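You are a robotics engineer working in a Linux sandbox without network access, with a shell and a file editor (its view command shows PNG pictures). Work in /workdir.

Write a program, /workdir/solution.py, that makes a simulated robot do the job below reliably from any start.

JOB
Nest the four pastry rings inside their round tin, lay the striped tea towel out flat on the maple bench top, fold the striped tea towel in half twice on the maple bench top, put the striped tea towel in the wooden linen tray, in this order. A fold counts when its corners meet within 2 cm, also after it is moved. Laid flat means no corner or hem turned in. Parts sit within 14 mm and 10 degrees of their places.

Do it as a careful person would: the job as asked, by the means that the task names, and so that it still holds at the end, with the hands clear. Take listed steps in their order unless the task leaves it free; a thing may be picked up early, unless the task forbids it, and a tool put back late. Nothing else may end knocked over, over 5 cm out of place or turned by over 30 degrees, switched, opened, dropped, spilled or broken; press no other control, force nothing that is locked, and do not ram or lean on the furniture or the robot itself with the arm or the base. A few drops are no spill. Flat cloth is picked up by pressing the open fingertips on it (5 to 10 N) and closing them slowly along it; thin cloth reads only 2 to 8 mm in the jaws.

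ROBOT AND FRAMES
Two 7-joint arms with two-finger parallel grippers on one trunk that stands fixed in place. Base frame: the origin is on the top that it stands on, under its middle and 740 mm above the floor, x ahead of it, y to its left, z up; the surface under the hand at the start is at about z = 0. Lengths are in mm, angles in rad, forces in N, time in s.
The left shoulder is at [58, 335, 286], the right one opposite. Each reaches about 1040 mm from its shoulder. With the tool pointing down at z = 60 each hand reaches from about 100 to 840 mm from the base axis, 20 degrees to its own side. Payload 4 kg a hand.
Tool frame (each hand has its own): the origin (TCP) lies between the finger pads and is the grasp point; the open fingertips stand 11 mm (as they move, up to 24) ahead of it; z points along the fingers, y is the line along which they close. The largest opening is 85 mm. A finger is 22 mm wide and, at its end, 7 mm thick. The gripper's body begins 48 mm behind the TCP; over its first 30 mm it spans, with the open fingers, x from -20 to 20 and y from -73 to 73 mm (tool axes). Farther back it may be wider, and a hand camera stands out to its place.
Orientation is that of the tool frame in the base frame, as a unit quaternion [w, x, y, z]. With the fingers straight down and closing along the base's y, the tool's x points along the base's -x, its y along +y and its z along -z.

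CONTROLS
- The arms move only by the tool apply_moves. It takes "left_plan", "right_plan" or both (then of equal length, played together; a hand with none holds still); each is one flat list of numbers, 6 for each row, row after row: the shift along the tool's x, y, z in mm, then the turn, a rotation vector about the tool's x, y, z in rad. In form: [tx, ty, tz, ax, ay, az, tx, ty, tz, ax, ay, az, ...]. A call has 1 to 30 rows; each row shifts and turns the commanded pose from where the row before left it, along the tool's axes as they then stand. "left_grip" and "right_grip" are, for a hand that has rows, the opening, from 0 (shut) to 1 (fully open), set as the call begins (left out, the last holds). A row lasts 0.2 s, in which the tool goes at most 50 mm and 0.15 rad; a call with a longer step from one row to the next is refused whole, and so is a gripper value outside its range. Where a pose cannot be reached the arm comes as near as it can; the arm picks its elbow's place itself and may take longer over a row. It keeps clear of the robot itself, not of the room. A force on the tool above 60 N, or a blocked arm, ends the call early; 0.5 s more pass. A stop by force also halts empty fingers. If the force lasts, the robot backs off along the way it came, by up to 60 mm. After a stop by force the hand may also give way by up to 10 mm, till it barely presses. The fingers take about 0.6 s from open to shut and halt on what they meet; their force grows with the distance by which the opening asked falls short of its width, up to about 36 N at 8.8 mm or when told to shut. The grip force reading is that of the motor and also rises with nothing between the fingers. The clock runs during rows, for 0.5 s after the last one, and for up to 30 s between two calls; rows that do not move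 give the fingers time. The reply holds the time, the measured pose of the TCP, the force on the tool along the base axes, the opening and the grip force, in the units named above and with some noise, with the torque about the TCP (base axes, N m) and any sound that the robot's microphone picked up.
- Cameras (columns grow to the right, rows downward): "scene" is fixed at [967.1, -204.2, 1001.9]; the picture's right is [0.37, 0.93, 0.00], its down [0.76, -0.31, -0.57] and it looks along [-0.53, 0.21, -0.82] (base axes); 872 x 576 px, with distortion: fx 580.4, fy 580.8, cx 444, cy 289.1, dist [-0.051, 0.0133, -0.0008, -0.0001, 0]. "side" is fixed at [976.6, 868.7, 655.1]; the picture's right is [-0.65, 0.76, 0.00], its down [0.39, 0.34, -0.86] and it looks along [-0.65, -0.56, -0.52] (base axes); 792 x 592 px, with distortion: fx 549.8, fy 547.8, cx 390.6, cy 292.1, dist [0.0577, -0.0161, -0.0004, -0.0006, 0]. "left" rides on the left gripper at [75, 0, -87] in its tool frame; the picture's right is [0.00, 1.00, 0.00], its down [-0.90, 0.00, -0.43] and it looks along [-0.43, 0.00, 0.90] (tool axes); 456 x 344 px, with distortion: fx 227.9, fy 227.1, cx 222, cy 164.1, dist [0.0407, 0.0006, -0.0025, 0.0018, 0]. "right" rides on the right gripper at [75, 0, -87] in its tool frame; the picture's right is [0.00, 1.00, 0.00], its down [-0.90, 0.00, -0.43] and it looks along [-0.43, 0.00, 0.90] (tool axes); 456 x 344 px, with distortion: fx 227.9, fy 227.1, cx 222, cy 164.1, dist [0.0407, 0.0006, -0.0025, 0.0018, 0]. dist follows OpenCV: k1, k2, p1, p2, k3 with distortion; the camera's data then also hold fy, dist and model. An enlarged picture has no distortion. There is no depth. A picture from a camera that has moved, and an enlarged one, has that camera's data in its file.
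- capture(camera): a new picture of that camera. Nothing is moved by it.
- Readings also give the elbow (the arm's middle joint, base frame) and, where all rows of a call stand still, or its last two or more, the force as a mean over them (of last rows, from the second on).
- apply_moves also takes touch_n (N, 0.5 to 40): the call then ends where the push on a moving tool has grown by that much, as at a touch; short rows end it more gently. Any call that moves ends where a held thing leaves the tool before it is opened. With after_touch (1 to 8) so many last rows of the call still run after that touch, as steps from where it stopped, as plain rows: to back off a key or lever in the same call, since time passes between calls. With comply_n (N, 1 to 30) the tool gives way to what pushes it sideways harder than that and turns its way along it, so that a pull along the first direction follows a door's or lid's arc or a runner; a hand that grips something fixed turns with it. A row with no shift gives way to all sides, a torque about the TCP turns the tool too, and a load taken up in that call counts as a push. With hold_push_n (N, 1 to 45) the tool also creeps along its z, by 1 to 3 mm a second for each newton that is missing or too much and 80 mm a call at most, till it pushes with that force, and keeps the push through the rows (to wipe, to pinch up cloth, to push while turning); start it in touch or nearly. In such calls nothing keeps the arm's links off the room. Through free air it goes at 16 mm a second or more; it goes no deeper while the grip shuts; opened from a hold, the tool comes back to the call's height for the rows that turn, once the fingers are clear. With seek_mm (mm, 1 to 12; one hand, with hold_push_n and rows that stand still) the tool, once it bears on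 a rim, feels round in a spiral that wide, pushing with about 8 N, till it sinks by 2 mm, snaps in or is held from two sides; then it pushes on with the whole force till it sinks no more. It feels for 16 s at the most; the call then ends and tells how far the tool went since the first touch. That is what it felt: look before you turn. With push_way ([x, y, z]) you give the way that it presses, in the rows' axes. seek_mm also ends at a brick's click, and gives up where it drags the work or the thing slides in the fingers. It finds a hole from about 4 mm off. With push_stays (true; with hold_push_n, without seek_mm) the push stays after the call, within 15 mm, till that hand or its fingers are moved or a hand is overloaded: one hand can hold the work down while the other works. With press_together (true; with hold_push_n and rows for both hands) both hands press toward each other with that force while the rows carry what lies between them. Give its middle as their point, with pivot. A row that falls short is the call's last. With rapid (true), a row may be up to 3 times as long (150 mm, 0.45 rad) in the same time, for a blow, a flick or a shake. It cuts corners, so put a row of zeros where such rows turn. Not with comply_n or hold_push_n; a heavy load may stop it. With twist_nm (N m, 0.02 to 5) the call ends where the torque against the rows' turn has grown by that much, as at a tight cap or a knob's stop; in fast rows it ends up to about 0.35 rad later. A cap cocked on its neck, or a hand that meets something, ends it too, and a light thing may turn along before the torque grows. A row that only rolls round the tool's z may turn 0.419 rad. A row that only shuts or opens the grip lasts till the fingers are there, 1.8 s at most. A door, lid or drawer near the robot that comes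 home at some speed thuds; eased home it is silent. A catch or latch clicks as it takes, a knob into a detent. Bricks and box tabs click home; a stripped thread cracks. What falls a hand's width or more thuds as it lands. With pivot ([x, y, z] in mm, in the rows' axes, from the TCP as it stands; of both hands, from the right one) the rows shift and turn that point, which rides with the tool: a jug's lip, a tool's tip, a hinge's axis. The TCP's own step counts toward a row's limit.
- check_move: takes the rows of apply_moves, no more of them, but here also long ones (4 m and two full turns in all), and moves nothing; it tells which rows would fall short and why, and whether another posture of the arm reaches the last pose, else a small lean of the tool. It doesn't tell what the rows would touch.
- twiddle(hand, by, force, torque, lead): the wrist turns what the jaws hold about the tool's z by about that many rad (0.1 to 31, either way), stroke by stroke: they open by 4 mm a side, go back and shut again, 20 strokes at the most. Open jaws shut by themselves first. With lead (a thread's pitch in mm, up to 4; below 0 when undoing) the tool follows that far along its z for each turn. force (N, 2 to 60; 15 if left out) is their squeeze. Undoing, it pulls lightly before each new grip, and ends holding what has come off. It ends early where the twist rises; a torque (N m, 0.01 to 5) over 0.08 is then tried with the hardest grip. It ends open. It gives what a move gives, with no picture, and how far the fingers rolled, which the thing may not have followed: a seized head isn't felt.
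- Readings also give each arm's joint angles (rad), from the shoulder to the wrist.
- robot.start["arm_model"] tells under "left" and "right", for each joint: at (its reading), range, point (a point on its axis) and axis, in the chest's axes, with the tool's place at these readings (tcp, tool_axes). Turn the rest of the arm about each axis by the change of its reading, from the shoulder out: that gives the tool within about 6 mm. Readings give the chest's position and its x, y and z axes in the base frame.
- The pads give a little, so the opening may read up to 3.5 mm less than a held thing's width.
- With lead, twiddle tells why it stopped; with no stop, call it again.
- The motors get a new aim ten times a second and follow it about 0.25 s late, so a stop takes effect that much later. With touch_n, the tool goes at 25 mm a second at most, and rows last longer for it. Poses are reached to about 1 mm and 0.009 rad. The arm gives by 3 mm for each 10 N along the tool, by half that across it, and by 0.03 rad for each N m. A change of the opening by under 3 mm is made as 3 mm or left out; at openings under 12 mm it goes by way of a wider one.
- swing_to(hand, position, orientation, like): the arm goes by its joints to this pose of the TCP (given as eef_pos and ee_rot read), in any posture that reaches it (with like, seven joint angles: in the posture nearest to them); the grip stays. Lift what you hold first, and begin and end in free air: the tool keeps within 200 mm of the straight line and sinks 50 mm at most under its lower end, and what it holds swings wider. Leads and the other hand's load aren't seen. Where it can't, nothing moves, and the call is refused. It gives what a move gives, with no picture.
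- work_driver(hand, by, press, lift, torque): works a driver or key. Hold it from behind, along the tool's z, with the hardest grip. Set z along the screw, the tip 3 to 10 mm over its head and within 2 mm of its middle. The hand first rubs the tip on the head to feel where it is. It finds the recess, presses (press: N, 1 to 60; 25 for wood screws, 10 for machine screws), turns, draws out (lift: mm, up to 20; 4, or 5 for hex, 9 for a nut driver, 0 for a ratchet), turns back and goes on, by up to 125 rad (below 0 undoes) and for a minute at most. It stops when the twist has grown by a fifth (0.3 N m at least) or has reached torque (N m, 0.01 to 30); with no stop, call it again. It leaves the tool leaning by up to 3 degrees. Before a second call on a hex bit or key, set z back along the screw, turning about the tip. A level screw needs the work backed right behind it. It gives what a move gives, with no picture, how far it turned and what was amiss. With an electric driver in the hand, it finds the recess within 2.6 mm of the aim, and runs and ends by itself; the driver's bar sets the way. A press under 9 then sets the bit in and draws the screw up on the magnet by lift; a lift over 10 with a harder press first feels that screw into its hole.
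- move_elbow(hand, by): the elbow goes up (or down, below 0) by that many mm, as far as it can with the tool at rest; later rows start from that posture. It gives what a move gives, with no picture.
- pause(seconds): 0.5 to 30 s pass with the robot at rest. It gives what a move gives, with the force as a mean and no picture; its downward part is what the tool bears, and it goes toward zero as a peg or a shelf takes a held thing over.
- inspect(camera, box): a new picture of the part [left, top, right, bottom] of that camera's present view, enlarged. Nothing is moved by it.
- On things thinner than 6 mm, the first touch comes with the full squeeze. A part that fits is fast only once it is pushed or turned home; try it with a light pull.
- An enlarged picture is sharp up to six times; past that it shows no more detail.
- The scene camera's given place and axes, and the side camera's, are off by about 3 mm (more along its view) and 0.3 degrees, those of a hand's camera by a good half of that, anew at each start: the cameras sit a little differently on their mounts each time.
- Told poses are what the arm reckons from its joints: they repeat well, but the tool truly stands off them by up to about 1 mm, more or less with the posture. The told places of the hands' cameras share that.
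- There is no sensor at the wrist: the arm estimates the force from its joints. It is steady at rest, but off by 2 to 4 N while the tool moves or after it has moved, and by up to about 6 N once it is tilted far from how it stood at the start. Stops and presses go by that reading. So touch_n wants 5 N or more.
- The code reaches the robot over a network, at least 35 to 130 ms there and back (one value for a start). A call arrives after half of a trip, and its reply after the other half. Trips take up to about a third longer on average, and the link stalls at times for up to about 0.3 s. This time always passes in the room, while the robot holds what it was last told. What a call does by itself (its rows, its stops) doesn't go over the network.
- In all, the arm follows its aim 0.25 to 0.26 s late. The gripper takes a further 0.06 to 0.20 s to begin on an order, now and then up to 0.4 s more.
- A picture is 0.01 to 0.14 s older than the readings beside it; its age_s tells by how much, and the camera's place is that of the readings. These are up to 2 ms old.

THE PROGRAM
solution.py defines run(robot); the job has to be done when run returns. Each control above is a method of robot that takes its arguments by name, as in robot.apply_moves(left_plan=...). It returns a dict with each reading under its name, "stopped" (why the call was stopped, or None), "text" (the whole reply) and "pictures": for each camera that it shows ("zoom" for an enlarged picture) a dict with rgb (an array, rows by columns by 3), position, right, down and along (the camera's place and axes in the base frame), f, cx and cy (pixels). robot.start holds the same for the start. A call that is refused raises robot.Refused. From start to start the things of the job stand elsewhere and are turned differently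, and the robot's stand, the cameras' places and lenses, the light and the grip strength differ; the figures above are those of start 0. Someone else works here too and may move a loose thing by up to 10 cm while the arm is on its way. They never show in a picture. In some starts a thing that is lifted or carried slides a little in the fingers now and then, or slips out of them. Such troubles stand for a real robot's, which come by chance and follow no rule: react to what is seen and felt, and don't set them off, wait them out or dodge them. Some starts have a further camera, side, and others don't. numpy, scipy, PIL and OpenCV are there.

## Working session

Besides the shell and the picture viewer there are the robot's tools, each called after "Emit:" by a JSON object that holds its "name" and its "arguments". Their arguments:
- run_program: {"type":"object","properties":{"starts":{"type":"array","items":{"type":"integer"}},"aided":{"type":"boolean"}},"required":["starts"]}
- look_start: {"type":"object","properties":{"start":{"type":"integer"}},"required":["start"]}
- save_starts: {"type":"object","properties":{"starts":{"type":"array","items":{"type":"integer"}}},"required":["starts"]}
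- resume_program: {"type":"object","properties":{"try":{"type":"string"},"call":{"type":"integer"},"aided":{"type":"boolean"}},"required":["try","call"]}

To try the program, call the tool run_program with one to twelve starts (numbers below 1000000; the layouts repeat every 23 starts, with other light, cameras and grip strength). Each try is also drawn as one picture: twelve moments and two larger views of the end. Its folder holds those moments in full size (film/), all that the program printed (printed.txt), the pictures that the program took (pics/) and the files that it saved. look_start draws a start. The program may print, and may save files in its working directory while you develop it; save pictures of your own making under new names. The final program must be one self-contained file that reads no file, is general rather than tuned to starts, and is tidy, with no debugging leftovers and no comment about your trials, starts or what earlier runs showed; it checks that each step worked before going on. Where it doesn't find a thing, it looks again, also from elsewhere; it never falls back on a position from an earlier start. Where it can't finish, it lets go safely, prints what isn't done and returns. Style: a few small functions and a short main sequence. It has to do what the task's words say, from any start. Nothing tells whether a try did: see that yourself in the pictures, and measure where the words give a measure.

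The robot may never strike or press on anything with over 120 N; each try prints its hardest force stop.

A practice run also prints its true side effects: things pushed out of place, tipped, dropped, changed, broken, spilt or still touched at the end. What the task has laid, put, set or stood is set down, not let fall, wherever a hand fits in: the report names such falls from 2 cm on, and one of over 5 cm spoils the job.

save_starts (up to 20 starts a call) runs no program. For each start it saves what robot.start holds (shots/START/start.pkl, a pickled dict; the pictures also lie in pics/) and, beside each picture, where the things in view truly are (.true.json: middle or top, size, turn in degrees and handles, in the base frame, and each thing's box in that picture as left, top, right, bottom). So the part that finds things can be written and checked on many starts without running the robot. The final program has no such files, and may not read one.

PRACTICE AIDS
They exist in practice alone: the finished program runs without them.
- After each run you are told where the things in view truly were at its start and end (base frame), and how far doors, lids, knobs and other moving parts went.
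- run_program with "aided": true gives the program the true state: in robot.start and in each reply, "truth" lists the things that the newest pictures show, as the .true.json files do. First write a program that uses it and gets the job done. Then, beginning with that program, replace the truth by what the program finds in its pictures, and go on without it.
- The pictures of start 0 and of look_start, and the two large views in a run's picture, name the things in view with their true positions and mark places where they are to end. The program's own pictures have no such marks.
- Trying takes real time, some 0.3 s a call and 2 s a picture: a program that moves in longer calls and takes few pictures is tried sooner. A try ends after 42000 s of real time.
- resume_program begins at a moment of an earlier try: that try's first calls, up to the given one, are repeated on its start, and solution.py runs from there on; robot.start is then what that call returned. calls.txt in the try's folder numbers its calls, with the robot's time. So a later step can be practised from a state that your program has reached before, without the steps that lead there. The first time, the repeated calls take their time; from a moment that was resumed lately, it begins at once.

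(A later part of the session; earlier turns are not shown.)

```bash
cd /workdir; cat src/10_head.py src/20_vision.py src/25_finders.py
```

```text
"""Nest four pastry rings in their tin, then spread a tea towel, fold it twice and lay it in the tray.

Lengths are in mm and angles in rad, in the robot's base frame.
"""
from collections import namedtuple
from contextlib import suppress
from itertools import product, repeat, takewhile

import cv2
import numpy as np
from scipy import ndimage
from scipy.optimize import least_squares, minimize
from scipy.spatial.transform import Rotation

RINGS = {"red": 30, "yellow": 40, "green": 50, "blue": 60}  # diameters, in the order of nesting
RING_HEIGHT = 28
RIM_INSET = 1.6  # from a ring's outside to the middle of its fluted edge
TIN_DIAMETER, TIN_HEIGHT, TIN_FLOOR = 72, 14, 2.5
BOARD_SIZE, BOARD_HEIGHT = (270, 190), 10
TRAY_SIZE, TRAY_HEIGHT, TRAY_FLOOR = (320, 260), 30, 6
TOWEL_LONG, TOWEL_SHORT = 470, 330
BENCH_FRONT = 577
HANDS = ("left", "right")
UP = np.array([0.0, 0.0, 1.0])

Pose = namedtuple("Pose", "at axes")
Round = namedtuple("Round", "at axis")  # a ring's middle, or the middle of the tin's rim
Rect = namedtuple("Rect", "at angle size")  # size[0] lies along the angle


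class Trouble(Exception):
    """A step did not go as it should."""


# ---------------------------------------------------------------- geometry

def norm(v):
    return np.linalg.norm(v, axis=-1)


def unit(v):
    return np.asarray(v, float) / max(norm(v), 1e-9)


def heading(angle):
    return np.array([np.cos(angle), np.sin(angle)])


def bearing(v):
    return np.arctan2(v[1], v[0])


def across(v):
    return np.array([-v[1], v[0]])


def rotated(v, angle):
    return np.cos(angle) * np.asarray(v) + np.sin(angle) * across(v)


def at_height(xy, z):
    xy = np.asarray(xy, float)[..., :2]
    return np.concatenate([xy, np.full(xy.shape[:-1] + (1,), float(z))], -1)


def turned(vector):
    return Rotation.from_rotvec(vector).as_matrix()


def turn_onto(a, b):
    """The smallest rotation that takes direction a to direction b."""
    normal = np.cross(a, b)
    return turned(unit(normal) * np.arctan2(norm(normal), a @ b))


def tilt(axis):
    return np.arccos(min(abs(axis[2]), 1.0))


def downward(yaw=0.0, pitch=0.0):
    """Tool axes with the fingers down; at yaw 0 they close along y, with the camera toward the robot."""
    return turned(UP * yaw) @ np.diag([-1.0, 1.0, -1.0]) @ turned([0, pitch, 0])


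def circle(centre, axis, radius, count=60):
    angles = np.arange(count) * 2 * np.pi / count
    return centre + radius * at_height(heading(angles).T, 0) @ turn_onto(UP, axis).T


def ball(centre, radius):
    return np.concatenate([circle(centre, axis, radius, 16) for axis in np.eye(3)])


def rect_axes(rect):
    return np.array([heading(rect.angle), across(heading(rect.angle))])


def rect_corners(rect):
    signs = np.array([[1, 1], [-1, 1], [-1, -1], [1, -1]])
    return rect.at + (signs * rect.size / 2) @ rect_axes(rect)


def rect_outline(rect, count=30):
    corners = rect_corners(rect)
    return np.linspace(corners, np.roll(corners, -1, 0), count, endpoint=False).reshape(-1, 2)


def outside_by(rect, points):
    """How far points lie outside a rectangle; below 0 inside it."""
    beyond = np.abs((np.asarray(points)[..., :2] - rect.at) @ rect_axes(rect).T) - np.array(rect.size) / 2
    return norm(np.maximum(beyond, 0)) + np.minimum(beyond.max(-1), 0)


# ---------------------------------------------------------------- pictures

def project(picture, points):
    rays = np.asarray(points, float) - picture["position"]
    depth = np.maximum(rays @ picture["along"], 1.0)
    x, y = rays @ picture["right"] / depth, rays @ picture["down"] / depth
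    if "dist" in picture:
        k1, k2, p1, p2, k3 = picture["dist"]
        r = np.minimum(x * x + y * y, 2.0)
        gain = 1 + r * (k1 + r * (k2 + r * k3))
        x, y = x * gain + 2 * p1 * x * y + p2 * (r + 2 * x * x), y * gain + p1 * (r + 2 * y * y) + 2 * p2 * x * y
    return np.stack([picture["cx"] + picture["f"] * x, picture["cy"] + picture.get("fy", picture["f"]) * y], -1)


def sample(image, pixels, beyond=0.0):
    return ndimage.map_coordinates(image.astype(np.float32, copy=False), [pixels[..., 1], pixels[..., 0]],
                                   output=float, order=1, cval=beyond)


def disc(radius):
    size = 2 * int(round(radius)) + 1
    return cv2.getStructuringElement(cv2.MORPH_ELLIPSE, (size, size))


def morph(mask, operation, radius):
    return cv2.morphologyEx(mask.astype(np.uint8), operation, disc(radius)) > 0


def largest(mask):
    labels, count = ndimage.label(mask)
    return labels == 1 + np.argmax(np.bincount(labels.ravel())[1:]) if count else mask


def edge_distance(mask):
    """Signed distance in pixels from a mask's edge; below 0 inside it."""
    out, inside = (cv2.distanceTransform(m.astype(np.uint8), cv2.DIST_L2, 5) for m in (~mask, mask))
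    return np.where(mask, 0.5 - inside, out - 0.5).clip(-1e3, 1e3)


def tints(rgb, wood):
    """Brightness, red against green and green against blue, as logarithms relative to the bench's wood."""
    logs = np.log(cv2.GaussianBlur(rgb.astype(np.float32), (0, 0), 0.8) / wood + 0.04)
    return logs.mean(-1), logs[..., 0] - logs[..., 1], logs[..., 1] - logs[..., 2]


def colours(rgb, wood):
    _, red, yellow = tints(rgb, wood)
    masks = {"red": red > 0.35,
             "yellow": (yellow > 0.45) & (np.abs(red) < 0.25),
             "green": (red < -0.22) & (yellow > -0.06),
             "blue": yellow < -0.5}
    painted = np.any(list(masks.values()), 0)
    masks["grey"] = (red + yellow < -0.28) & ~painted
    masks["thing"] = masks["grey"] | painted
    return masks


class Plan:
    """What pictures show of a level plane, seen from straight above: rows run along x, columns along y."""

    def __init__(self, pictures, low, high, z=0.0, step=2.0):
        self.low, self.step = np.array(low, float), step
        self.points = np.stack(np.meshgrid(*(np.arange(a, b, step) for a, b in zip(low, high)), indexing="ij"), -1)
        self.rgb = np.ones(self.points.shape[:2] + (3,), np.float32)
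        self.seen = np.zeros(self.points.shape[:2], bool)
        for picture in pictures:
            pixels = project(picture, at_height(self.points, z)).astype(np.float32)
            fresh = (sample(picture["clear"], pixels) > 0.99) & ~self.seen
            rgb = cv2.remap(picture["rgb"], pixels, None, cv2.INTER_LINEAR) / picture["wood"]
            self.rgb[fresh] = rgb[fresh]
            self.seen |= fresh
        self.masks = colours(self.rgb, 1.0)

    def read(self, image, points, beyond=0.0):
        return sample(image, (np.asarray(points)[..., :2] - self.low)[..., ::-1] / self.step, beyond)

    def peak(self, score):
        return self.points[np.unravel_index(np.argmax(score), score.shape)]

    def morph(self, mask, operation, radius):
        return morph(mask, operation, radius / self.step)


def fit_rect(plan, feature, size, near, far):
    """The rectangle along whose outline the feature falls most from `near` inside to `far` outside."""
    def bands(at, angle):
        return [rect_outline(Rect(at, angle, np.add(size, 2 * grow)), 80) for grow in (-near, far)]

    reach = int(norm(size) / 2 / plan.step) + 10
    found = []
    for angle in np.radians(np.arange(-90, 90, 2)):
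        kernel = np.zeros((2 * reach + 1,) * 2, np.float32)
        for band, sign in zip(bands(np.zeros(2), angle), (1, -1)):
            np.add.at(kernel, tuple(np.round(band / plan.step + reach).astype(int).T), sign / len(band))
        score = cv2.filter2D(feature, -1, kernel, borderType=cv2.BORDER_CONSTANT)
        found.append((score.max(), angle, plan.peak(score)))
    score, angle, at = max(found, key=lambda f: f[0])
    return Rect(at, angle, size), score


def find_wooden(plan, tint, size, contrast):
    """A wooden rectangle on the bench, told from it by a tint that is higher by about `contrast`."""
    wood = plan.seen & ~plan.morph(plan.masks["thing"], cv2.MORPH_DILATE, 4) & (plan.points[..., 0] < BENCH_FRONT)
    feature = np.where(wood, np.clip(tint / contrast, -0.5, 1.5) - 0.5, 0).astype(np.float32)
    rect, score = fit_rect(plan, feature, size, 4, 5)
    return rect if score > 0.3 else None


def find_board(pictures):
    plan = Plan(pictures, (120, 100), (620, 800), BOARD_HEIGHT)
    _, red, yellow = tints(plan.rgb, 1.0)
    return find_wooden(plan, red + yellow, BOARD_SIZE, 0.12)


def find_tray(pictures):
    plan = Plan(pictures, (40, -620), (620, 160), TRAY_HEIGHT)
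    return find_wooden(plan, tints(plan.rgb, 1.0)[1], TRAY_SIZE, 0.1)


def find_tin(plan):
    """The middle of the one round patch of the tin's size that has grey in it and wood around it."""
    def share(mask, inner, outer):
        span = np.arange(-outer, outer + 1, plan.step)
        radius = np.hypot(*np.meshgrid(span, span))
        kernel = ((radius >= inner) & (radius <= outer)).astype(np.float32)
        return cv2.filter2D(mask.astype(np.float32), -1, kernel / kernel.sum(), borderType=cv2.BORDER_CONSTANT)

    thing, grey = plan.masks["thing"], plan.masks["grey"]
    thing = thing | (ndimage.binary_fill_holes(thing) & (tints(plan.rgb, 1.0)[0] < -0.7))
    score = (share(thing, 0, 34) + np.minimum(share(grey, 0, 36), 0.2) - share(grey, 42, 50)
             - 0.3 * share(thing, 38, 46))
    return plan.peak(score) if score.max() > 0.72 else None


def towel_mask(plan, tin=None):
    """The largest patch of white and blue on the bench."""
    cloth = (plan.masks["grey"] | plan.masks["blue"]) & plan.seen
    if tin is not None:
        cloth &= norm(plan.points - tin[:2]) > TIN_DIAMETER / 2 + 10
    labels, count = ndimage.label(plan.morph(cloth, cv2.MORPH_OPEN, 4))
    if not count:
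        return np.zeros_like(cloth)
    blue, white = (ndimage.sum(plan.masks[c], labels, range(1, count + 1)) for c in ("blue", "grey"))
    body = labels == 1 + np.argmax(np.minimum(3 * blue, white))
    return ndimage.binary_fill_holes(cloth & plan.morph(body, cv2.MORPH_DILATE, 6))


def find_ring(plan, colour, towel):
    """The rough middle of a ring; the towel's stripes don't count as the blue one."""
    mask = plan.masks[colour] & plan.seen & (plan.points[..., 0] < BENCH_FRONT + 20)
    if colour == "blue":
        white = plan.morph(plan.masks["grey"] & towel, cv2.MORPH_OPEN, 4)
        mask &= ~plan.morph(white, cv2.MORPH_DILATE, 14)
    radius = RINGS[colour] / 2
    amount = cv2.filter2D(mask.astype(np.float32), -1, disc((radius + 8) / plan.step).astype(np.float32))
    if amount.max() * plan.step ** 2 < 5 * radius:
        return None
    near = plan.points[mask & (norm(plan.points - plan.peak(amount)) < radius + 14)]
    return np.array(cv2.minEnclosingCircle(near.astype(np.float32))[0])


def hull_mask(shape, pixels):
    mask = np.zeros(shape, np.uint8)
    if len(pixels) > 2:
        cv2.fillConvexPoly(mask, cv2.convexHull(np.round(np.clip(pixels, -3e3, 3e3) * 16).astype(np.int32)), 1, shift=4)
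    return mask > 0


def ring_outline(picture, ring, diameter):
    """The points of a ring that bound its silhouette in a picture."""
    camera = picture["position"]
    axis = ring.axis if ring.axis @ (camera - ring.at) > 0 else -ring.axis
    ends = [ring.at + side * axis * RING_HEIGHT / 2 for side in (1, -1)]
    near, far = (circle(end, axis, diameter / 2 - 0.3) for end in ends)
    facing = np.sum((near - ends[0]) * (camera - near), -1) > 0
    sides = [np.linspace(near[i], far[i], 8) for i in np.flatnonzero(facing != np.roll(facing, 1))]
    return np.concatenate([near[~facing], far[facing]] + sides)


def tin_outline(picture, tin, diameter):
    return circle(tin.at, tin.axis, diameter / 2 - 1.0, 90)


def outline_field(picture, mask, outline, margin):
    """The outline's points that are in view, and each pixel's distance in mm from the edge of the mask near them."""
    scale = norm(outline.mean(0) - picture["position"]) / picture["f"]
    near = edge_distance(hull_mask(mask.shape, project(picture, outline))) * scale < margin
    body = hull_mask(mask.shape, np.argwhere(morph(mask & near, cv2.MORPH_OPEN, 1))[:, ::-1])
    return picture, outline[sample(picture["clear"], project(picture, outline)) > 0.99], edge_distance(body) * scale


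def fit_round(views, found, outline_of, diameter):
    """Shift and lean a round thing until its outline lies on those of the masks; also gives the share that does."""
    for margin, softness in ((16, 5.0), (10, 2.0), (4, 0.7), (3, 0.7)):
        start, sides = found, turn_onto(UP, found.axis)[:, :2] / 20
        fields = [outline_field(picture, mask, outline_of(picture, start, diameter), margin) for picture, mask in views]

        def misses(change):
            turn = turned(sides @ change[3:])
            gaps = [sample(field, project(picture, start.at + change[:3] + (points - start.at) @ turn.T), 20.0)
                    for picture, points, field in fields]
            return np.concatenate(gaps + [change * softness * [0.05, 0.05, 0.1, 0.1, 0.1]])

        fit = least_squares(misses, np.zeros(5), loss="cauchy", f_scale=softness, max_nfev=20)
        found = Round(start.at + fit.x[:3], turned(sides @ fit.x[3:]) @ start.axis)
    agreement = np.sum(np.exp(-fit.fun[:-5] ** 2 / 2)) / max(len(fit.fun) - 5, 25)
    return Round(found.at, found.axis if found.axis[2] >= 0 else -found.axis), agreement


def ring_view(picture, colour, at):
    """A picture with the towel counted as hiding things, and the mask of a ring near this place."""
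    masks, light = colours(picture["rgb"], picture["wood"]), tints(picture["rgb"], picture["wood"])[0]
    millimetre = picture["f"] / norm(at - picture["position"])
    white = morph(masks["grey"] & (light > -0.45), cv2.MORPH_OPEN, 3 * millimetre)
    towel = morph(morph(white, cv2.MORPH_CLOSE, 14 * millimetre), cv2.MORPH_DILATE, 3 * millimetre)
    mask = masks[colour] | (masks["grey"] & (light < -0.6) & (colour == "blue"))
    return dict(picture, clear=picture["clear"] * ~towel), mask & ~towel


def ring_top(ring):
    return ring.at + ring.axis * RING_HEIGHT / 2


def rim_shine(picture, mask, at):
    """For each pixel, how much it stands out as a thin bright line within a ring's mask, from 0 to 1."""
    millimetre = picture["f"] / norm(at - picture["position"])
    light = tints(picture["rgb"], picture["wood"])[0]
    light = np.where(mask, light, -4).astype(np.float32)
    ridge = cv2.morphologyEx(light, cv2.MORPH_TOPHAT, disc(1.5 * millimetre))
    return picture, cv2.GaussianBlur(ridge.clip(0, 0.4) / 0.4, (0, 0), 0.9 * millimetre)


def shine_on(shines, points):
    return np.concatenate([sample(shine, project(picture, points)) for picture, shine in shines], -1)


def fit_rim(views, ring, diameter):
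    """Shift and lean a standing ring until its top edge lies on the bright line in the pictures."""
    shines, sides = [rim_shine(*view, ring.at) for view in views], turn_onto(UP, ring.axis)[:, :2] / 20

    def changed(change):
        axis = turned(sides @ change[3:]) @ ring.axis
        return Round(ring_top(ring) + change[:3] - axis * RING_HEIGHT / 2, axis)

    def dullness(change):
        trial = changed(change)
        return -np.sqrt(shine_on(shines, circle(ring_top(trial), trial.axis, diameter / 2 - RIM_INSET, 90)) + 0.1).mean()

    return changed(minimize(dullness, np.zeros(5), method="Powell", options={"xtol": 0.01, "ftol": 1e-5}).x)


def fit_ring(pictures, colour, guesses):
    views = [ring_view(picture, colour, guesses[0].at) for picture in pictures]
    fits = [fit_round(views, guess, ring_outline, RINGS[colour]) for guess in guesses]
    ring, agreement = max(fits, key=lambda fit: fit[1])
    if agreement < 0.6:
        return None
    return fit_rim(views, ring, RINGS[colour]) if tilt(ring.axis) < 0.8 else ring


def ring_in_tin(pictures, tin, colour):
    """A ring as it stands upright on the tin's floor, if it does."""
    top = tin.at + (TIN_FLOOR - TIN_HEIGHT + RING_HEIGHT) * UP
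    shines = [rim_shine(picture, colours(picture["rgb"], picture["wood"])[colour], top) for picture in pictures]
    span = np.arange(-1, 1.01, 0.025) * (TIN_DIAMETER - RINGS[colour]) / 2
    tops = top + at_height(np.array(list(product(span, span))), 0)
    shine = shine_on(shines, tops[:, None] + circle(0 * UP, UP, RINGS[colour] / 2 - RIM_INSET))
    best = np.argmax(np.sqrt(shine + 0.1).mean(-1))
    return Round(tops[best] - RING_HEIGHT / 2 * UP, UP) if np.mean(shine[best] > 0.12) > 0.8 else None


def slid_down(picture, colour, ring):
    """How far a held ring hangs below where it should be, by the near edge of its lower end."""
    foot, radius = ring.at - ring.axis * RING_HEIGHT / 2, RINGS[colour] / 2 - 0.9
    edge = circle(foot, ring.axis, radius)
    edge = edge[(edge - foot) @ unit(at_height(picture["position"] - foot, 0)) > 0.7 * radius]
    field, drops = edge_distance(colours(picture["rgb"], picture["wood"])[colour]), np.arange(-3, 14, 0.5)
    misses = np.abs(np.median(sample(field, project(picture, edge - drops[:, None, None] * UP), 99), -1))
    return drops[np.argmin(misses)] if misses.min() < 2 else 0.0


def fit_tin(pictures, guess):
    """The empty tin, level or not."""
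    views = [(picture, colours(picture["rgb"], picture["wood"])["thing"]) for picture in pictures]
    tin, agreement = fit_round(views, guess, tin_outline, TIN_DIAMETER)
    return tin if agreement > 0.6 else None


def fit_level_tin(picture, near):
    """A level tin by the step in colour at its outer edge, which shows also where it mirrors the rings."""
    layers = tints(picture["rgb"], picture["wood"])
    for reach in (12, 1.5):
        span = np.linspace(-reach, reach, 25)
        middles = near + at_height(np.array(list(product(span, span))), 0)
        inside, outside = (project(picture, middles[:, None] + circle(0 * UP, UP, TIN_DIAMETER / 2 + grow))
                           for grow in (-1.7, 0.3))
        step = sum(np.abs(sample(layer, inside) - sample(layer, outside)) for layer in layers)
        wood = np.abs(sample(layers[1], outside)) + np.abs(sample(layers[2], outside)) < 0.3
        score = (np.minimum(step, 0.4) / 0.4 * wood).mean(-1)
        near = middles[np.argmax(score)]
    return Round(near, UP) if score.max() > 0.5 else None


def ring_guesses(xy):
    """A ring standing or lying at about this place."""
    axes = [UP] + [at_height(heading(a), 0) for a in np.arange(4) * np.pi / 4]
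    return [Round(at_height(xy, 20), axis) for axis in axes]
```

```bash
cd /workdir; cat src/27_cloth.py src/30_robot.py
```

```text
Cloth = namedtuple("Cloth", "plan mask outline")
Sheet = namedtuple("Sheet", "corners hems missing")  # from the far left corner and the left hem on, anticlockwise


def find_cloth(picture, z):
    plan = Plan([picture], (110, -620), (BENCH_FRONT, 560), z, 1.5)
    mask = towel_mask(plan)
    if mask.sum() * plan.step ** 2 < 4000:
        return None
    contour = max(cv2.findContours(mask.astype(np.uint8), cv2.RETR_EXTERNAL, cv2.CHAIN_APPROX_NONE)[0], key=len)[:, 0]
    return Cloth(plan, mask, plan.points[contour[:, 1], contour[:, 0]])


def cloth_area(cloth):
    return cloth.mask.sum() * cloth.plan.step ** 2


def cloth_near(cloth, at, radius):
    points = cloth.plan.points[cloth.mask]
    return points[norm(points - at) < radius]


def cloth_tip(cloth, score):
    """The outline's point with the highest score, and the direction from it into the cloth."""
    tip = cloth.outline[np.argmax(score)]
    return tip, unit(cloth_near(cloth, tip, 60).mean(0) - tip)


def free_corner(cloth):
    """The point of a heap, in easy reach of the left hand, that sticks out farthest and is most like a square corner."""
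    filled = cv2.filter2D(cloth.mask.astype(np.float32), -1, disc(30 / cloth.plan.step).astype(np.float32))
    share = cloth.plan.read(filled, cloth.outline) / disc(30 / cloth.plan.step).sum()
    awkward = (np.abs(norm(cloth.outline - SHOULDERS["left"][:2]) - 480) > 240) | (cloth.outline[:, 0] > BENCH_FRONT - 4)
    out = norm(cloth.outline - cloth.plan.points[cloth.mask].mean(0))
    return cloth_tip(cloth, out - 300 * np.abs(share - 0.25) - 200 * awkward)


def hem_line(outline, a, b, first, last):
    """A point on, and the direction of, the outline along the given stretch of the way from a to b."""
    along, aside = ((outline - a) @ np.array([unit(b - a), across(unit(b - a))]).T).T
    points = outline[(along > first) & (along < last) & (np.abs(aside) < 50)]
    if len(points) < 8:
        return a, unit(b - a)
    line = cv2.fitLine(points.astype(np.float32), cv2.DIST_L1, 0, 0.01, 0.01).ravel().astype(float)
    return line[2:], line[:2]


def crossing(one, other):
    return one[0] + one[1] * ((other[0] - one[0]) @ across(other[1])) / (one[1] @ across(other[1]) + 1e-9)


def fit_sheet(cloth):
    """Cloth as a four-sided sheet: where its hems would meet, their middles, and how much of each corner is missing."""
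    outline = cloth.outline
    angle = (np.radians(cv2.minAreaRect(outline.astype(np.float32))[2]) + np.pi / 4) % (np.pi / 2) - np.pi / 4
    corners = [outline[np.argmax(outline @ heading(angle + np.pi / 4 + k * np.pi / 2))] for k in range(4)]
    for _ in range(2):
        corners = [crossing(*(hem_line(outline, a, b, 25, 0.45 * norm(b - a)) for b in (corners[k - 1], corners[k - 3])))
                   for k, a in enumerate(corners)]
    hems = [crossing(hem_line(outline, a, b, 0.35 * norm(b - a), 0.65 * norm(b - a)), ((a + b) / 2, across(unit(b - a))))
            for a, b in zip(corners, corners[1:] + corners)]
    return Sheet(np.array(corners), np.array(hems), np.array([norm(outline - corner).min() for corner in corners]))


def side_lengths(sheet):
    return norm(sheet.corners - sheet.hems) + norm(np.roll(sheet.corners, -1, 0) - sheet.hems)


def stripe_direction(cloth, at, radius):
    """The way the stripes run around a place."""
    blue = cv2.GaussianBlur(cloth.plan.masks["blue"].astype(np.float32), (0, 0), 2)
    slopes = np.stack(np.gradient(blue), -1)[norm(cloth.plan.points - at) < radius]
    return np.linalg.eigh(slopes.T @ slopes)[1][:, 0]
# ---------------------------------------------------------------- the robot

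SHOULDERS = {"left": np.array([60.0, 330.0, 286.0]), "right": np.array([60.0, -330.0, 286.0])}
CAMERA_IN_TOOL = np.array([75.0, 0.0, -87.0])
SIDE = {"left": 1, "right": -1}
PARKED = {"left": np.array([300.0, 640.0, 330.0]), "right": np.array([400.0, -440.0, 330.0])}
MAX_OPENING = 85
TRAVEL_HEIGHT = 120


def tip_length(opening):
    """How far the fingertips stand ahead of the TCP."""
    return np.sqrt(57 ** 2 - (opening / 2 - 5.5) ** 2) - 32.7


def hand_boxes(opening):
    """The hand as boxes in the tool frame, each with its low and high corner: four of the fingers, body, camera."""
    tip, gap = tip_length(opening), opening / 2
    finger = [([-11, gap, tip - 20], [11, gap + 9, tip]), ([-19, 0.6 * gap, -50], [19, gap + 31, tip - 27])]
    mirrored = [([a[0], -b[1], a[2]], [b[0], -a[1], b[2]]) for a, b in finger]
    return np.array(finger + mirrored + [([-38, -45, -220], [38, 45, -65]), (CAMERA_IN_TOOL - 20, CAMERA_IN_TOOL + 20)])


def clearance(pose, opening, obstacles):
    """The least distance from the hand at this pose to any of these points."""
    local = ((obstacles - pose.at) @ pose.axes)[:, None]
    low, high = hand_boxes(opening).transpose(1, 0, 2)
    beyond = np.maximum(low - local, local - high)
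    return (norm(np.maximum(beyond, 0)) + np.minimum(beyond.max(-1), 0)).min(initial=1e3)


def easy_yaw(hand, at, yaw=None, period=np.pi):
    """The yaw in the middle of the wrist's range at a place, or the equivalent of a yaw that is nearest to it."""
    middle = bearing(at[:2] - SHOULDERS[hand][:2]) - np.pi
    return middle if yaw is None else middle + (yaw - middle + period / 2) % period - period / 2


def leaning(lean, yaw):
    """Tool axes at a yaw, leant over by a level rotation vector."""
    return turned(lean) @ downward(yaw)


def least_lean(radius, z):
    """How far the fingers should point away from the shoulder here, so that the elbow stays ahead of it if it can."""
    upper, fore, hand = 421, 314, 336
    costs = {}
    for lean in np.arange(-40, 60) / 50:
        wrist = np.array([radius - hand * np.sin(lean), z + hand * np.cos(lean) - SHOULDERS["left"][2]])
        span = norm(wrist)
        if 262 < span < 712:
            upper_rise = bearing(wrist) + np.arccos((span ** 2 + upper ** 2 - fore ** 2) / (2 * span * upper))
            fore_rise = bearing(wrist) - np.arccos((span ** 2 + fore ** 2 - upper ** 2) / (2 * span * fore))
            if fore_rise + np.pi / 2 - lean < 1.98:
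                costs[lean] = abs(lean) + 5 * max(upper_rise - 1.48, 0)
    if not costs:
        raise Trouble("a place is out of reach")
    return min(costs, key=costs.get)


def fingertips(hand, at, z, yaw, opening=0, lean=None):
    """The pose that has the fingertips at this place; with no lean given, as upright as the arm allows."""
    out = np.asarray(at, float)[:2] - SHOULDERS[hand][:2]
    middle = easy_yaw(hand, np.asarray(at, float))
    yaw = middle + np.clip((yaw - middle + np.pi) % (2 * np.pi) - np.pi, -2.9, 2.9)
    lean = least_lean(norm(out), z) * unit(out) if lean is None else lean
    axes = leaning(-at_height(across(lean), 0), yaw)
    return Pose(at_height(at, z) - tip_length(opening) * axes[:, 2], axes)


def parked(hand):
    return Pose(PARKED[hand], downward(easy_yaw(hand, PARKED[hand])))


def tips_of(pose, opening=0):
    return pose.at + tip_length(opening) * pose.axes[:, 2]


def lean_and_yaw(hand, pose):
    lean = turn_onto(-UP, pose.axes[:, 2])
    yaw = bearing(-(lean.T @ pose.axes)[:, 0])
    return Rotation.from_matrix(lean).as_rotvec(), easy_yaw(hand, pose.at, yaw, 2 * np.pi)


def between(hand, a, b, count):
    """Poses along the straight way from a to b, with the wrist turning the way that its range allows."""
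    (lean_a, yaw_a), (lean_b, yaw_b) = lean_and_yaw(hand, a), lean_and_yaw(hand, b)
    return [Pose(a.at + (b.at - a.at) * t, leaning(lean_a + (lean_b - lean_a) * t, yaw_a + (yaw_b - yaw_a) * t))
            for t in np.arange(1, count + 1) / count]


def row_count(hand, a, b, step):
    (lean_a, yaw_a), (lean_b, yaw_b) = lean_and_yaw(hand, a), lean_and_yaw(hand, b)
    turn = norm(lean_b - lean_a) + abs(yaw_b - yaw_a)
    return int(np.ceil(max(norm(b.at - a.at) / step, turn / 0.145, 1e-3)))


def hands_apart(a, b):
    """The least distance between the two hands' axes, from the grippers' bodies up to the wrists."""
    one, other = (pose.at - np.linspace(50, 312, 10)[:, None] * pose.axes[:, 2] for pose in (a, b))
    return norm(one[:, None] - other).min()


def as_rows(poses):
    return [float(value) for a, b in zip(poses, poses[1:])
            for value in (*a.axes.T @ (b.at - a.at), *Rotation.from_matrix(a.axes.T @ b.axes).as_rotvec())]


def shifted(pose, shift):
    return Pose(pose.at + shift, pose.axes)


def view_pose(target, distance, yaw):
    """The upright hand pose whose camera has the target in the middle of the view that the fingers leave free."""
    axes = downward(yaw)
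    return Pose(target - axes @ (distance * unit([-0.19, 0, 1]) + CAMERA_IN_TOOL), axes)


def mount_error(picture, pose):
    """How far a hand camera sits from its told place, in the tool frame, by where it sees the open fingers' edges."""
    field = edge_distance(morph(tints(picture["rgb"], picture["wood"])[0] < -0.85, cv2.MORPH_OPEN, 2))
    edges = np.concatenate([np.linspace([7.5, 42.6, 11], [-4.5, 42.6, 11], 8),
                            np.linspace([-10.5, 42.6, 5], [-10.5, 42.6, -13], 8)])
    edges, error = np.concatenate([edges, edges * [1, -1, 1]]), np.zeros(3)
    for softness in (7, 1):
        fit = least_squares(lambda e: sample(field, project(picture, pose.at + (edges - e) @ pose.axes.T), 30),
                            error, loss="cauchy", f_scale=softness)
        error = fit.x
    return error if np.mean(np.abs(fit.fun) < 1.5) > 0.8 else np.zeros(3)


class Bot:
    """The robot's controls in terms of poses in the base frame."""

    def __init__(self, robot):
        self.robot, self.readings, self.wood, self.mounts = robot, robot.start, {}, {}

    def pose(self, hand):
        w, x, y, z = self.readings[hand + "_ee_rot"]
        return Pose(np.array(self.readings[hand + "_eef_pos"], float), Rotation.from_quat([x, y, z, w]).as_matrix())

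    def opening(self, hand):
        return self.readings[hand + "_grip_width"]

    def holds(self, hand):
        return self.readings[hand + "_grasp_force"] > 5 and self.opening(hand) > 0.8

    def send(self, paths, grips=None, **options):
        """Play lists of poses, one row from each to the next; gives the reason if that was stopped."""
        options.update({hand + "_grip": min(opening / MAX_OPENING, 1.0) for hand, opening in (grips or {}).items()})
        for first in range(0, len(next(iter(paths.values()))) - 1, 30):
            plans = {hand + "_plan": as_rows(path[first:first + 31]) for hand, path in paths.items()}
            self.readings = self.robot.apply_moves(**plans, **options)
            if self.readings["stopped"]:
                return self.readings["stopped"]
        return None

    def route(self, ways, step, rest=0):
        """Rows through lists of waypoints, which the hands pass at the same moments."""
        paths = {hand: [self.pose(hand)] for hand in ways}
        for goals in zip(*ways.values()):
            count = max(row_count(hand, paths[hand][-1], goal, step) for hand, goal in zip(ways, goals))
            for hand, goal in zip(ways, goals):
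                paths[hand] += between(hand, paths[hand][-1], goal, count)
        return {hand: path + path[-1:] * rest for hand, path in paths.items()}

    def follow(self, ways, step=48, grips=None, rest=0):
        paths = self.route(ways, step, rest)
        gaps = [hands_apart(*poses) for poses in zip(*(paths.get(hand, repeat(self.pose(hand))) for hand in HANDS))]
        if min(gaps) < min(125, gaps[0] - 5):
            raise Trouble("the hands would come too near each other")
        stopped = self.send(paths, grips)
        if stopped:
            raise Trouble(stopped)
        for hand, way in ways.items():
            if norm(self.pose(hand).at - way[-1].at) > 15:
                raise Trouble(f"the {hand} hand did not get to its goal")

    def move(self, hand, *way, step=48, grip=None, rest=0):
        self.follow({hand: way}, step, None if grip is None else {hand: grip}, rest)

    def feel(self, hand, shift, step):
        """Move slowly until the tool meets something; tells whether it did."""
        stopped = self.shift({hand: shift}, step, touch_n=6)
        if stopped and "as much as was asked" not in stopped:
            raise Trouble(stopped)
        return bool(stopped)

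    def grip(self, grips, rows=1, **options):
        self.send({hand: [self.pose(hand)] * (rows + 1) for hand in grips}, grips, **options)

    def shift(self, shifts, step=48, **options):
        return self.send(self.route({hand: [shifted(self.pose(hand), shift)] for hand, shift in shifts.items()}, step),
                         **options)

    def rise(self, hands, z):
        low = [hand for hand in hands if self.pose(hand).at[2] < z]
        if low:
            self.follow({hand: [Pose(at_height(self.pose(hand).at, z), self.pose(hand).axes)] for hand in low})

    def park(self, hands):
        """Raise the hands and take them to their own sides, out of the fixed camera's view of the work."""
        self.rise(hands, TRAVEL_HEIGHT)
        self.unwind(hands)
        self.follow({hand: [parked(hand)] for hand in hands}, grips=dict.fromkeys(hands, MAX_OPENING))

    def unwind(self, hands):
        """Swing arms whose upper joints have wound round against each other back into their usual posture."""
        for hand in hands:
            if abs(self.readings[hand + "_joint angles"][2]) > 1.3:
                self.rise([hand], 250)
                at, axes = parked(hand)
                x, y, z, w = Rotation.from_matrix(axes).as_quat().tolist()
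                usual = [-SIDE[hand] * float(bearing(at - SHOULDERS[hand])), 0.2, 0, 1.5, 0, 1.4, 0]
                self.readings = self.robot.swing_to(hand=hand, position=at.tolist(), orientation=[w, x, y, z], like=usual)

    def calibrate(self):
        """Have each hand's camera look at its own fingertips against the bare back of the bench."""
        places = {"left": np.array([280.0, 330.0, 220.0]), "right": np.array([240.0, -140.0, 200.0])}
        self.follow({hand: [Pose(at, downward(-np.pi))] for hand, at in places.items()},
                    grips={hand: MAX_OPENING for hand in HANDS}, rest=2)
        for hand in HANDS:
            pose = self.pose(hand)
            tips = pose.at + np.array(list(product((-25, 25), (-55, 55), [11]))) @ pose.axes.T
            self.mounts[hand] = mount_error(self.look(hand, tips), pose)

    def look(self, camera, around=None):
        """A picture, enlarged to what holds these points, with the wood's colour and where no robot is in the way."""
        if around is None or camera not in self.wood:
            picture = self.annotate(self.robot.capture(camera=camera)["pictures"][camera], camera)
            if around is None:
                return picture
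        pixels = project(self.camera_now(camera), around)
        size = self.robot.start["pictures"][camera]["rgb"].shape[1::-1]
        low, high = np.clip(pixels.min(0), 0, np.subtract(size, 30)), np.clip(pixels.max(0), 30, size)
        box = [int(v) for v in (*low, *np.maximum(high, low + 30))]
        return self.annotate(self.robot.inspect(camera=camera, box=box)["pictures"]["zoom"], camera)

    def camera_now(self, camera):
        picture = dict(self.robot.start["pictures"][camera])
        if camera in HANDS:
            then, now = Bot(self.robot).pose(camera), self.pose(camera)
            turn = now.axes @ then.axes.T
            picture.update({axis: turn @ picture[axis] for axis in ("right", "down", "along")},
                           position=now.at + turn @ (picture["position"] - then.at))
        return picture

    def annotate(self, picture, camera):
        if camera in self.mounts:
            picture = dict(picture, position=picture["position"] + self.pose(camera).axes @ self.mounts[camera])
        picture = dict(picture, clear=(~self.own_body(picture, camera)).astype(np.float32))
        if camera not in self.wood:
            pixels = project(picture, np.array(list(product(range(120, 560, 6), range(-120, 400, 6), [0]))))
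            columns, rows = pixels[sample(picture["clear"], pixels) > 0.99].astype(int).T
            rgb = picture["rgb"][rows, columns].astype(np.float32)
            warmth = rgb[:, 0] / (rgb[:, 2] + 1)
            self.wood[camera] = np.median(rgb[warmth > 0.85 * np.percentile(warmth, 70)], 0)
        return dict(picture, wood=self.wood[camera])

    def own_body(self, picture, camera):
        """The pixels that the robot's hands and arms cover."""
        parts = []
        for hand in HANDS:
            pose, shoulder = self.pose(hand), SHOULDERS[hand]
            boxes = hand_boxes(self.opening(hand)) + np.array([[-1.5], [1.5]])
            parts += [pose.at + np.array(list(product(*box.T))) @ pose.axes.T
                      for box in (boxes[:4] if hand == camera else boxes)]
            joints = [at_height(shoulder, 0), shoulder, np.array(self.readings[hand + "_elbow"], float),
                      pose.at - 310 * pose.axes[:, 2], pose.at - 190 * pose.axes[:, 2]]
            for a, b in list(zip(joints, joints[1:]))[:1 if hand == camera else None]:
                parts.append(np.concatenate([circle(end, unit(b - a), 58, 12) for end in np.linspace(a, b, 8)]))
        parts.append(np.concatenate([circle(z * UP, UP, 60, 12) for z in (0, 120)]))
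        covered = np.zeros(picture["rgb"].shape[:2], bool)
        for points in parts:
            ahead = (points - picture["position"]) @ picture["along"] > 0.55 * norm(points - picture["position"])
            covered |= hull_mask(covered.shape, project(picture, points[ahead]))
        return covered
```

```bash
cd /workdir; cat src/40_rings.py src/45_tray.py
```

```text
# ---------------------------------------------------------------- the rings

RingScene = namedtuple("RingScene", "tin rings towel board")

RING_ZONE = Rect(np.array([400.0, 410.0]), 0, (400, 600))
RING_VIEWS = [((420, 480), -np.pi), ((400, 280), -np.pi), ((380, 420), -np.pi / 2)]
RING_GRIP_DEPTH = 12
LEVEL = 0.14  # a round thing that seems to lean less than this stands level


def ring_pictures(bot):
    """Pictures of the rings' side of the bench, each from somewhere else."""
    outline = at_height(rect_outline(RING_ZONE), 20)
    bot.park(["left"])
    yield bot.look("scene", outline)
    for middle, yaw in RING_VIEWS:
        bot.move("left", view_pose(at_height(middle, 20), 450, yaw))
        yield bot.look("left", outline)


def survey_rings(bot, wanted):
    """Rough places of the tin and the rings, from further views while one that is wanted is missing."""
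    tin, board, rings, towel = None, None, {}, np.zeros((0, 2))
    for picture in ring_pictures(bot):
        plan = Plan([picture], *rect_corners(RING_ZONE)[[2, 0]], 20, 1.5)
        tin = find_tin(plan) if tin is None else tin
        board = board or find_board([picture])
        cloth = towel_mask(plan, tin)
        towel = np.concatenate([towel, plan.points[::3, ::3][cloth[::3, ::3]]])
        seen = {colour: find_ring(plan, colour, cloth) for colour in RINGS}
        rings = {**{colour: at for colour, at in seen.items() if at is not None}, **rings}
        if tin is not None and board and wanted in rings:
            return RingScene(tin, rings, towel, board)
    raise Trouble(f"the tin, the board or the {wanted} ring is nowhere to be seen")


def aligned(scene, tin):
    """The survey, shifted so that its tin lies where a close look has found it."""
    shift = tin.at[:2] - scene.tin
    if norm(shift) > 35:
        raise Trouble("the tin is not where it was")
    return RingScene(scene.tin + shift, {colour: at + shift for colour, at in scene.rings.items()},
                     scene.towel + shift, scene.board._replace(at=scene.board.at + shift))


def obstacles(scene, without):
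    """Points on all that a hand must keep clear of."""
    points = [at_height(scene.towel, z) for z in (5, 20)]
    things = {"tin": (scene.tin, TIN_DIAMETER, (24,)), **{c: (at, RINGS[c], (24, 38)) for c, at in scene.rings.items()}}
    for name, (at, diameter, heights) in things.items():
        if name != without:
            points += [circle(at_height(at, z), UP, diameter / 2, 36) for z in heights]
    return np.concatenate(points)


def top_grasp(top, axis, diameter, yaw, depth=RING_GRIP_DEPTH):
    """The pose that takes a round thing across its upper end."""
    return Pose(top + axis * (tip_length(diameter) - depth), turn_onto(UP, axis) @ downward(yaw))


def best_yaw(top, axis, diameter, avoid):
    """The yaw that leaves the open fingers most room."""
    middle, opening = easy_yaw("left", top), min(diameter + 18, MAX_OPENING)
    return max(middle + np.linspace(-np.pi / 2, np.pi / 2, 25), key=lambda yaw: min(
        clearance(top_grasp(top, axis, diameter, yaw), opening, avoid), 25) - abs(yaw - middle))


def two_views(bot, at, yaw, opening, finder):
    """Close pictures of a thing, from straight above and from where the hand stands over it, and its rough place."""
    axes, pictures = downward(yaw), []
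    for back, z, radius in ((55, TRAVEL_HEIGHT + 40, 75), (0, TRAVEL_HEIGHT, 55)):
        bot.move("left", Pose(at_height(at, z) - back * axes[:, 0], axes), grip=opening, rest=1)
        pictures.append(bot.look("left", ball(at_height(at, 22), radius)))
        at = finder(Plan(pictures, at - 70, at + 70, 22, 1.0))
        if at is None:
            raise Trouble("a thing is not where it was")
    return pictures, at


def measure_tin(bot, at):
    """The tin, and how many rings, from the smallest on, stand in it."""
    pictures, at = two_views(bot, at, easy_yaw("left", at), MAX_OPENING, find_tin)
    heights = (BOARD_HEIGHT + TIN_HEIGHT, TIN_HEIGHT)
    for tin in filter(None, (fit_level_tin(pictures[0], at_height(at, z)) for z in heights)):
        nested = len(list(takewhile(lambda colour: ring_in_tin(pictures, tin, colour), RINGS)))
        if nested:
            return tin, nested
    tin = fit_tin(pictures, Round(at_height(at, 22), UP))
    if tin is None:
        raise Trouble("the tin's rim is not clearly seen")
    if tilt(tin.axis) < LEVEL:
        tin = Round(at_height(tin.at, min(heights, key=lambda z: abs(z - tin.at[2]))), UP)
    return tin, 0


def measure_ring(bot, scene, colour):
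    """A ring, and the scene with the towel as it is seen from straight above that ring."""
    at = scene.rings[colour]
    yaw = best_yaw(at_height(at, 34), UP, RINGS[colour], obstacles(scene, colour))
    pictures, at = two_views(bot, at, yaw, RINGS[colour] + 18, lambda plan: find_ring(plan, colour, towel_mask(plan)))
    ring = fit_ring(pictures, colour, ring_guesses(at))
    if ring is None:
        raise Trouble(f"the {colour} ring is not clearly seen")
    if tilt(ring.axis) < LEVEL:
        ring = Round(ring_top(ring) - UP * RING_HEIGHT / 2, UP)
    plan = Plan(pictures[:1], at - 80, at + 80, 22, 3.0)
    cloth = towel_mask(plan, scene.tin) & (norm(plan.points - ring.at[:2]) > RINGS[colour] / 2 + 2)
    return ring, scene._replace(towel=plan.points[cloth])


def take(bot, grasp, diameter, lift):
    """Close the left hand on a round thing and lift it; the last stretch in is felt."""
    inward = grasp.axes[:, 2]
    bot.move("left", Pose(at_height(grasp.at - 45 * inward, TRAVEL_HEIGHT), grasp.axes), shifted(grasp, -45 * inward),
             shifted(grasp, -20 * inward), grip=min(diameter + 18, MAX_OPENING))
    if bot.feel("left", grasp.at - bot.pose("left").at, 5) and norm(bot.pose("left").at - grasp.at) > 4:
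        raise Trouble("the fingers met something on the way in")
    bot.grip({"left": diameter - 7})
    bot.move("left", shifted(bot.pose("left"), lift * UP), step=25)
    if not diameter - 5.5 < bot.opening("left") < diameter + 1.5:
        raise Trouble("the fingers did not get hold")


def set_down(bot, drop, diameter):
    """Lower what the left hand holds by about this much, until it stands, and draw the hand away."""
    goal = bot.pose("left").at[2] - drop
    touched = drop > 5 and bot.feel("left", (3 - drop) * UP, 4)
    if touched and bot.pose("left").at[2] > goal + 7:
        bot.move("left", shifted(bot.pose("left"), 12 * UP))
        return False
    if not touched:
        bot.feel("left", (goal - 4 - bot.pose("left").at[2]) * UP, 1.2)
    bot.grip({"left": diameter + 10})
    pose = bot.pose("left")
    bot.move("left", shifted(pose, -25 * pose.axes[:, 2]), shifted(pose, -25 * pose.axes[:, 2] + 40 * UP), step=30)
    return True


def level_tin(bot, scene, tin):
    """Set a tin that hangs off the board's edge a little further onto the board."""
    avoid = obstacles(scene, "tin")
    yaw = best_yaw(tin.at, tin.axis, TIN_DIAMETER, np.concatenate([avoid, board_points(scene.board)]))
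    grasp = top_grasp(tin.at, tin.axis, TIN_DIAMETER, yaw, 8)
    spots = np.concatenate([circle(at_height(tin.at, BOARD_HEIGHT + TIN_HEIGHT), UP, r, 24) for r in (24, 30, 36)])
    spot = max(spots, key=lambda spot: min(
        -outside_by(scene.board, spot), 4 * (norm(avoid[:, :2] - spot[:2]).min() - TIN_DIAMETER / 2),
        4 * clearance(top_grasp(spot, UP, TIN_DIAMETER, yaw, 8), MAX_OPENING, avoid)))
    take(bot, grasp, TIN_DIAMETER, 16)
    bot.move("left", shifted(top_grasp(spot, UP, TIN_DIAMETER, yaw, 8), 10 * UP), step=20)
    if not set_down(bot, 10, TIN_DIAMETER):
        raise Trouble("the tin met something on its way down")


def board_points(board):
    grid = np.array(list(product(*(np.linspace(-side / 2, side / 2, side // 8) for side in board.size))))
    return at_height(board.at + grid @ rect_axes(board), BOARD_HEIGHT)


def slanted_grasp(middle, diameter, yaw, pitch):
    axes = downward(yaw, pitch)
    return Pose(middle - axes[:, 2] * (tip_length(diameter) - 3), axes)


def first_reachable(bot, poses, purpose):
    for pose in poses[:25]:
        rows = as_rows([bot.pose("left")] + between("left", bot.pose("left"), pose, 6))
        if "short" not in bot.robot.check_move(left_plan=rows)["text"]:
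            return pose
    raise Trouble("there is no room to " + purpose)


def free_spots(scene, colour, near):
    """Where the middle of a ring would be on level spots with room around them, the nearest first."""
    radius, others = RINGS[colour] / 2, obstacles(scene, colour)[:, :2]
    spots = sorted((near[:2] + offset for offset in product(range(-160, 161, 20), repeat=2)),
                   key=lambda spot: norm(spot - near[:2]))
    return [at_height(spot, RING_HEIGHT / 2 + BOARD_HEIGHT * (outside_by(scene.board, spot) < 0)) for spot in spots
            if abs(outside_by(scene.board, spot)) > radius + 15 and norm(others - spot).min() > radius + 25
            and 310 < spot[0] < 520 and spot[1] < scene.board.at[1] + 130]


def stand_up(bot, scene, colour, ring):
    """Take a ring that lies on its side across its middle, turn it a quarter turn and stand it on a free spot."""
    diameter, pitch, others = RINGS[colour], 0.6, obstacles(scene, colour)
    avoid = np.concatenate([others, board_points(scene.board)])
    grasps = [slanted_grasp(ring.at, diameter, bearing(side * ring.axis), -pitch) for side in (1, -1)]
    grasp = first_reachable(bot, sorted(grasps, key=lambda pose: -clearance(pose, diameter + 18, avoid)),
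                            f"take the {colour} ring")
    places = [slanted_grasp(spot, diameter, easy_yaw("left", spot) + turn, np.pi / 2 - pitch)
              for spot in free_spots(scene, colour, ring.at)[:30:2] for turn in (0, -0.7, 0.7, -1.4, 1.4)]
    place = first_reachable(bot, [pose for pose in places if clearance(pose, diameter + 10, avoid) > 3
                                  and clearance(pose, diameter + 10, others) > 15], f"stand the {colour} ring up")
    take(bot, grasp, diameter, 44)
    bot.move("left", shifted(place, 42 * UP), shifted(place, 10 * UP), step=30)
    if not set_down(bot, 10, diameter):
        raise Trouble(f"the {colour} ring met something on its way down")


def tin_from_above(bot, tin, colour):
    """With the left camera over the tin: the tin, and what this ring has to go around, as they are now."""
    picture, place = bot.look("left", ball(tin.at, 50)), list(RINGS).index(colour)
    tin = fit_level_tin(picture, tin.at)
    inner = ring_in_tin([picture], tin, list(RINGS)[place - 1]) if tin and place else tin
    if inner is None:
        raise Trouble("the tin is not where it was")
    return tin, inner


def lower_into_tin(bot, colour, in_hand, tin):
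    """Lower the held ring around the smaller ones, draw them with it to the tin's middle and set it down."""
    axes, gap, overlap = downward(easy_yaw("left", tin.at)), 8, 10
    hover = tin.at + (TIN_FLOOR - TIN_HEIGHT + 1.5 * RING_HEIGHT + gap) * UP
    beside = hover - 66 * axes[:, 0]
    bot.move("left", Pose(beside - axes @ in_hand, axes), rest=1)
    tin, inner = tin_from_above(bot, tin, colour)
    held = Round(bot.pose("left").at + axes @ in_hand, UP)
    slid = slid_down(bot.look("left", ball(held.at, RINGS[colour] / 2 + 22)), colour, held)
    above = Pose(at_height(inner.at, hover[2] + slid) - axes @ in_hand, axes)
    bot.move("left", Pose(beside + slid * UP - axes @ in_hand, axes), above, step=30, rest=1)
    bot.move("left", above)
    if not bot.feel("left", -(gap + overlap) * UP, 3):
        bot.move("left", shifted(above, at_height(tin.at - inner.at, -gap - overlap)), step=3)
        if set_down(bot, RING_HEIGHT - overlap, RINGS[colour]):
            return True
    bot.move("left", Pose(at_height(bot.pose("left").at, above.at[2]), axes), step=15)
    return False


def nest_ring(bot, scene, colour, ring, tin):
    """Carry a standing ring to the tin, low, and put it in; if it does not go in, take it to a free spot."""
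    yaw = best_yaw(ring_top(ring), ring.axis, RINGS[colour], obstacles(scene, colour))
    grasp = top_grasp(ring_top(ring), ring.axis, RINGS[colour], yaw)
    in_hand, carry = (ring.at - grasp.at) @ grasp.axes, BOARD_HEIGHT + 1.5 * RING_HEIGHT + 10
    take(bot, grasp, RINGS[colour], carry - ring.at[2])
    try:
        if not any(lower_into_tin(bot, colour, in_hand, tin) for _ in range(2)):
            raise Trouble(f"the {colour} ring does not go down into the tin")
    except Trouble:
        for spot in free_spots(scene, colour, ring.at)[:bot.holds("left")]:
            bot.move("left", Pose(at_height(spot, carry + in_hand[2]), downward(easy_yaw("left", spot))))
        raise


def next_ring_step(bot, count):
    """Level the tin, stand the next ring up or nest it, whichever is due; gives how many rings should be nested."""
    colour = list(RINGS)[min(count, len(RINGS) - 1)]
    scene = survey_rings(bot, colour)
    tin, nested = measure_tin(bot, scene.tin)
    if nested == len(RINGS):
        return None
    if nested != count:
        return nested
    scene = aligned(scene, tin)
    if tilt(tin.axis) > LEVEL:
        level_tin(bot, scene, tin)
        return count
    ring, scene = measure_ring(bot, scene, colour)
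    if tilt(ring.axis) > 0.8:
        stand_up(bot, scene, colour, ring)
        return count
    nest_ring(bot, scene, colour, ring, tin)
    return count + 1


def nest_rings(bot):
    count = 0
    for _ in range(16):
        try:
            count = next_ring_step(bot, count)
        except Trouble as trouble:
            print("Trying again:", trouble)
            let_go(bot)
        if count is None:
            return
    raise Trouble("the rings would not all go into the tin")




# ---------------------------------------------------------------- the tray

TRAY_WALL = 8
TRAY_PLACE = np.array([400.0, -160.0])
ROOM = (TOWEL_LONG / 2 + 38, TOWEL_LONG / 2 + 22)  # wanted from the flat towel's middle to the tray and to the board


def look_down(bot, hand, at, distance, size, others=()):
    """A picture of a stretch of the bench from above, with the other hands named taken out of the way."""
    tips = tips_of(view_pose(at_height(at, 0), distance, -np.pi))
    bot.rise([hand, *others], TRAVEL_HEIGHT)
    bot.unwind([hand, *others])
    ways = {other: [parked(other)] for other in others}
    bot.follow({**ways, hand: [fingertips(hand, tips, tips[2], -np.pi)]}, grips={hand: MAX_OPENING}, rest=1)
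    return bot.look(hand, at_height(rect_outline(Rect(np.asarray(at, float)[:2], 0, size)), 10))


def measure_wooden(bot, hand, finder, places):
    """The tray or the board, by a hand's camera."""
    for place in places:
        found = finder([look_down(bot, hand, place, 520, (460, 560))])
        if found:
            return found
    raise Trouble("the tray or the board is nowhere to be seen")


def measure_tray(bot):
    tray = measure_wooden(bot, "right", find_tray, [(380, -290), (380, -150), (420, -420)])
    return tray._replace(angle=(tray.angle + np.pi / 2) % np.pi - np.pi / 2)


def slide_tray(bot, tray, shift):
    """Take the tray by the middle of its left wall and slide it over the bench."""
    wall = tray.at + rect_axes(tray)[1] * (TRAY_SIZE[1] - TRAY_WALL) / 2
    nearest = norm(np.linspace(wall, wall + shift, 8) - SHOULDERS["right"][:2]).min()
    lean = 1.1 * least_lean(nearest, TRAY_HEIGHT) * rect_axes(tray)[0]
    bot.move("right", fingertips("right", wall, 90, tray.angle - np.pi, 30),
             fingertips("right", wall, TRAY_HEIGHT + 8, tray.angle - np.pi, 30, lean), grip=30)
    if bot.feel("right", -22 * UP, 5):
        raise Trouble("the fingers met the tray's rim")
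    bot.grip({"right": 0})
    held = TRAY_WALL - 4 < bot.opening("right") < TRAY_WALL + 3
    if held:
        bot.shift({"right": at_height(shift, 0)}, 15)
    bot.grip({"right": 24})
    bot.rise(["right"], TRAVEL_HEIGHT)
    if not held:
        raise Trouble("the fingers did not get hold of the tray")


def side_toward_towel(rect, sign):
    outline = rect_outline(rect)
    return sign * np.max(sign * outline[outline[:, 0] > BENCH_FRONT - TOWEL_SHORT - 30, 1])


class Bench:
    """The free stretch of the bench between the tray and the board, and how far the tray was slid to widen it."""

    def __init__(self, bot):
        self.bot, self.slid, self.middle = bot, np.zeros(2), 0.0

    def move_tray(self, tray, shift):
        slide_tray(self.bot, tray, shift)
        moved = measure_tray(self.bot)
        self.slid = self.slid + (shift if norm(moved.at - tray.at - shift) > 25 else moved.at - tray.at)
        return moved

    def make_room(self):
        board = measure_wooden(self.bot, "left", find_board, [(420, 440), (420, 300), (420, 560)])
        tray, high = measure_tray(self.bot), side_toward_towel(board, -1) - ROOM[1]
        lack = side_toward_towel(tray, 1) + ROOM[0] - high
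        if lack > 8:
            tray = self.move_tray(tray, np.array([max(135 - rect_corners(tray)[:, 0].min(), 0), -lack]))
        self.middle = (side_toward_towel(tray, 1) + ROOM[0] + high) / 2

    def bring_tray(self):
        """Slide the tray to where both hands can work in it."""
        tray = measure_tray(self.bot)
        return self.move_tray(tray, TRAY_PLACE - tray.at)

    def restore(self):
        for _ in range(3):
            if norm(self.slid) < 10:
                return
            with suppress(Trouble):
                self.move_tray(measure_tray(self.bot), -self.slid)
        raise Trouble("the tray is not back in its place")
```

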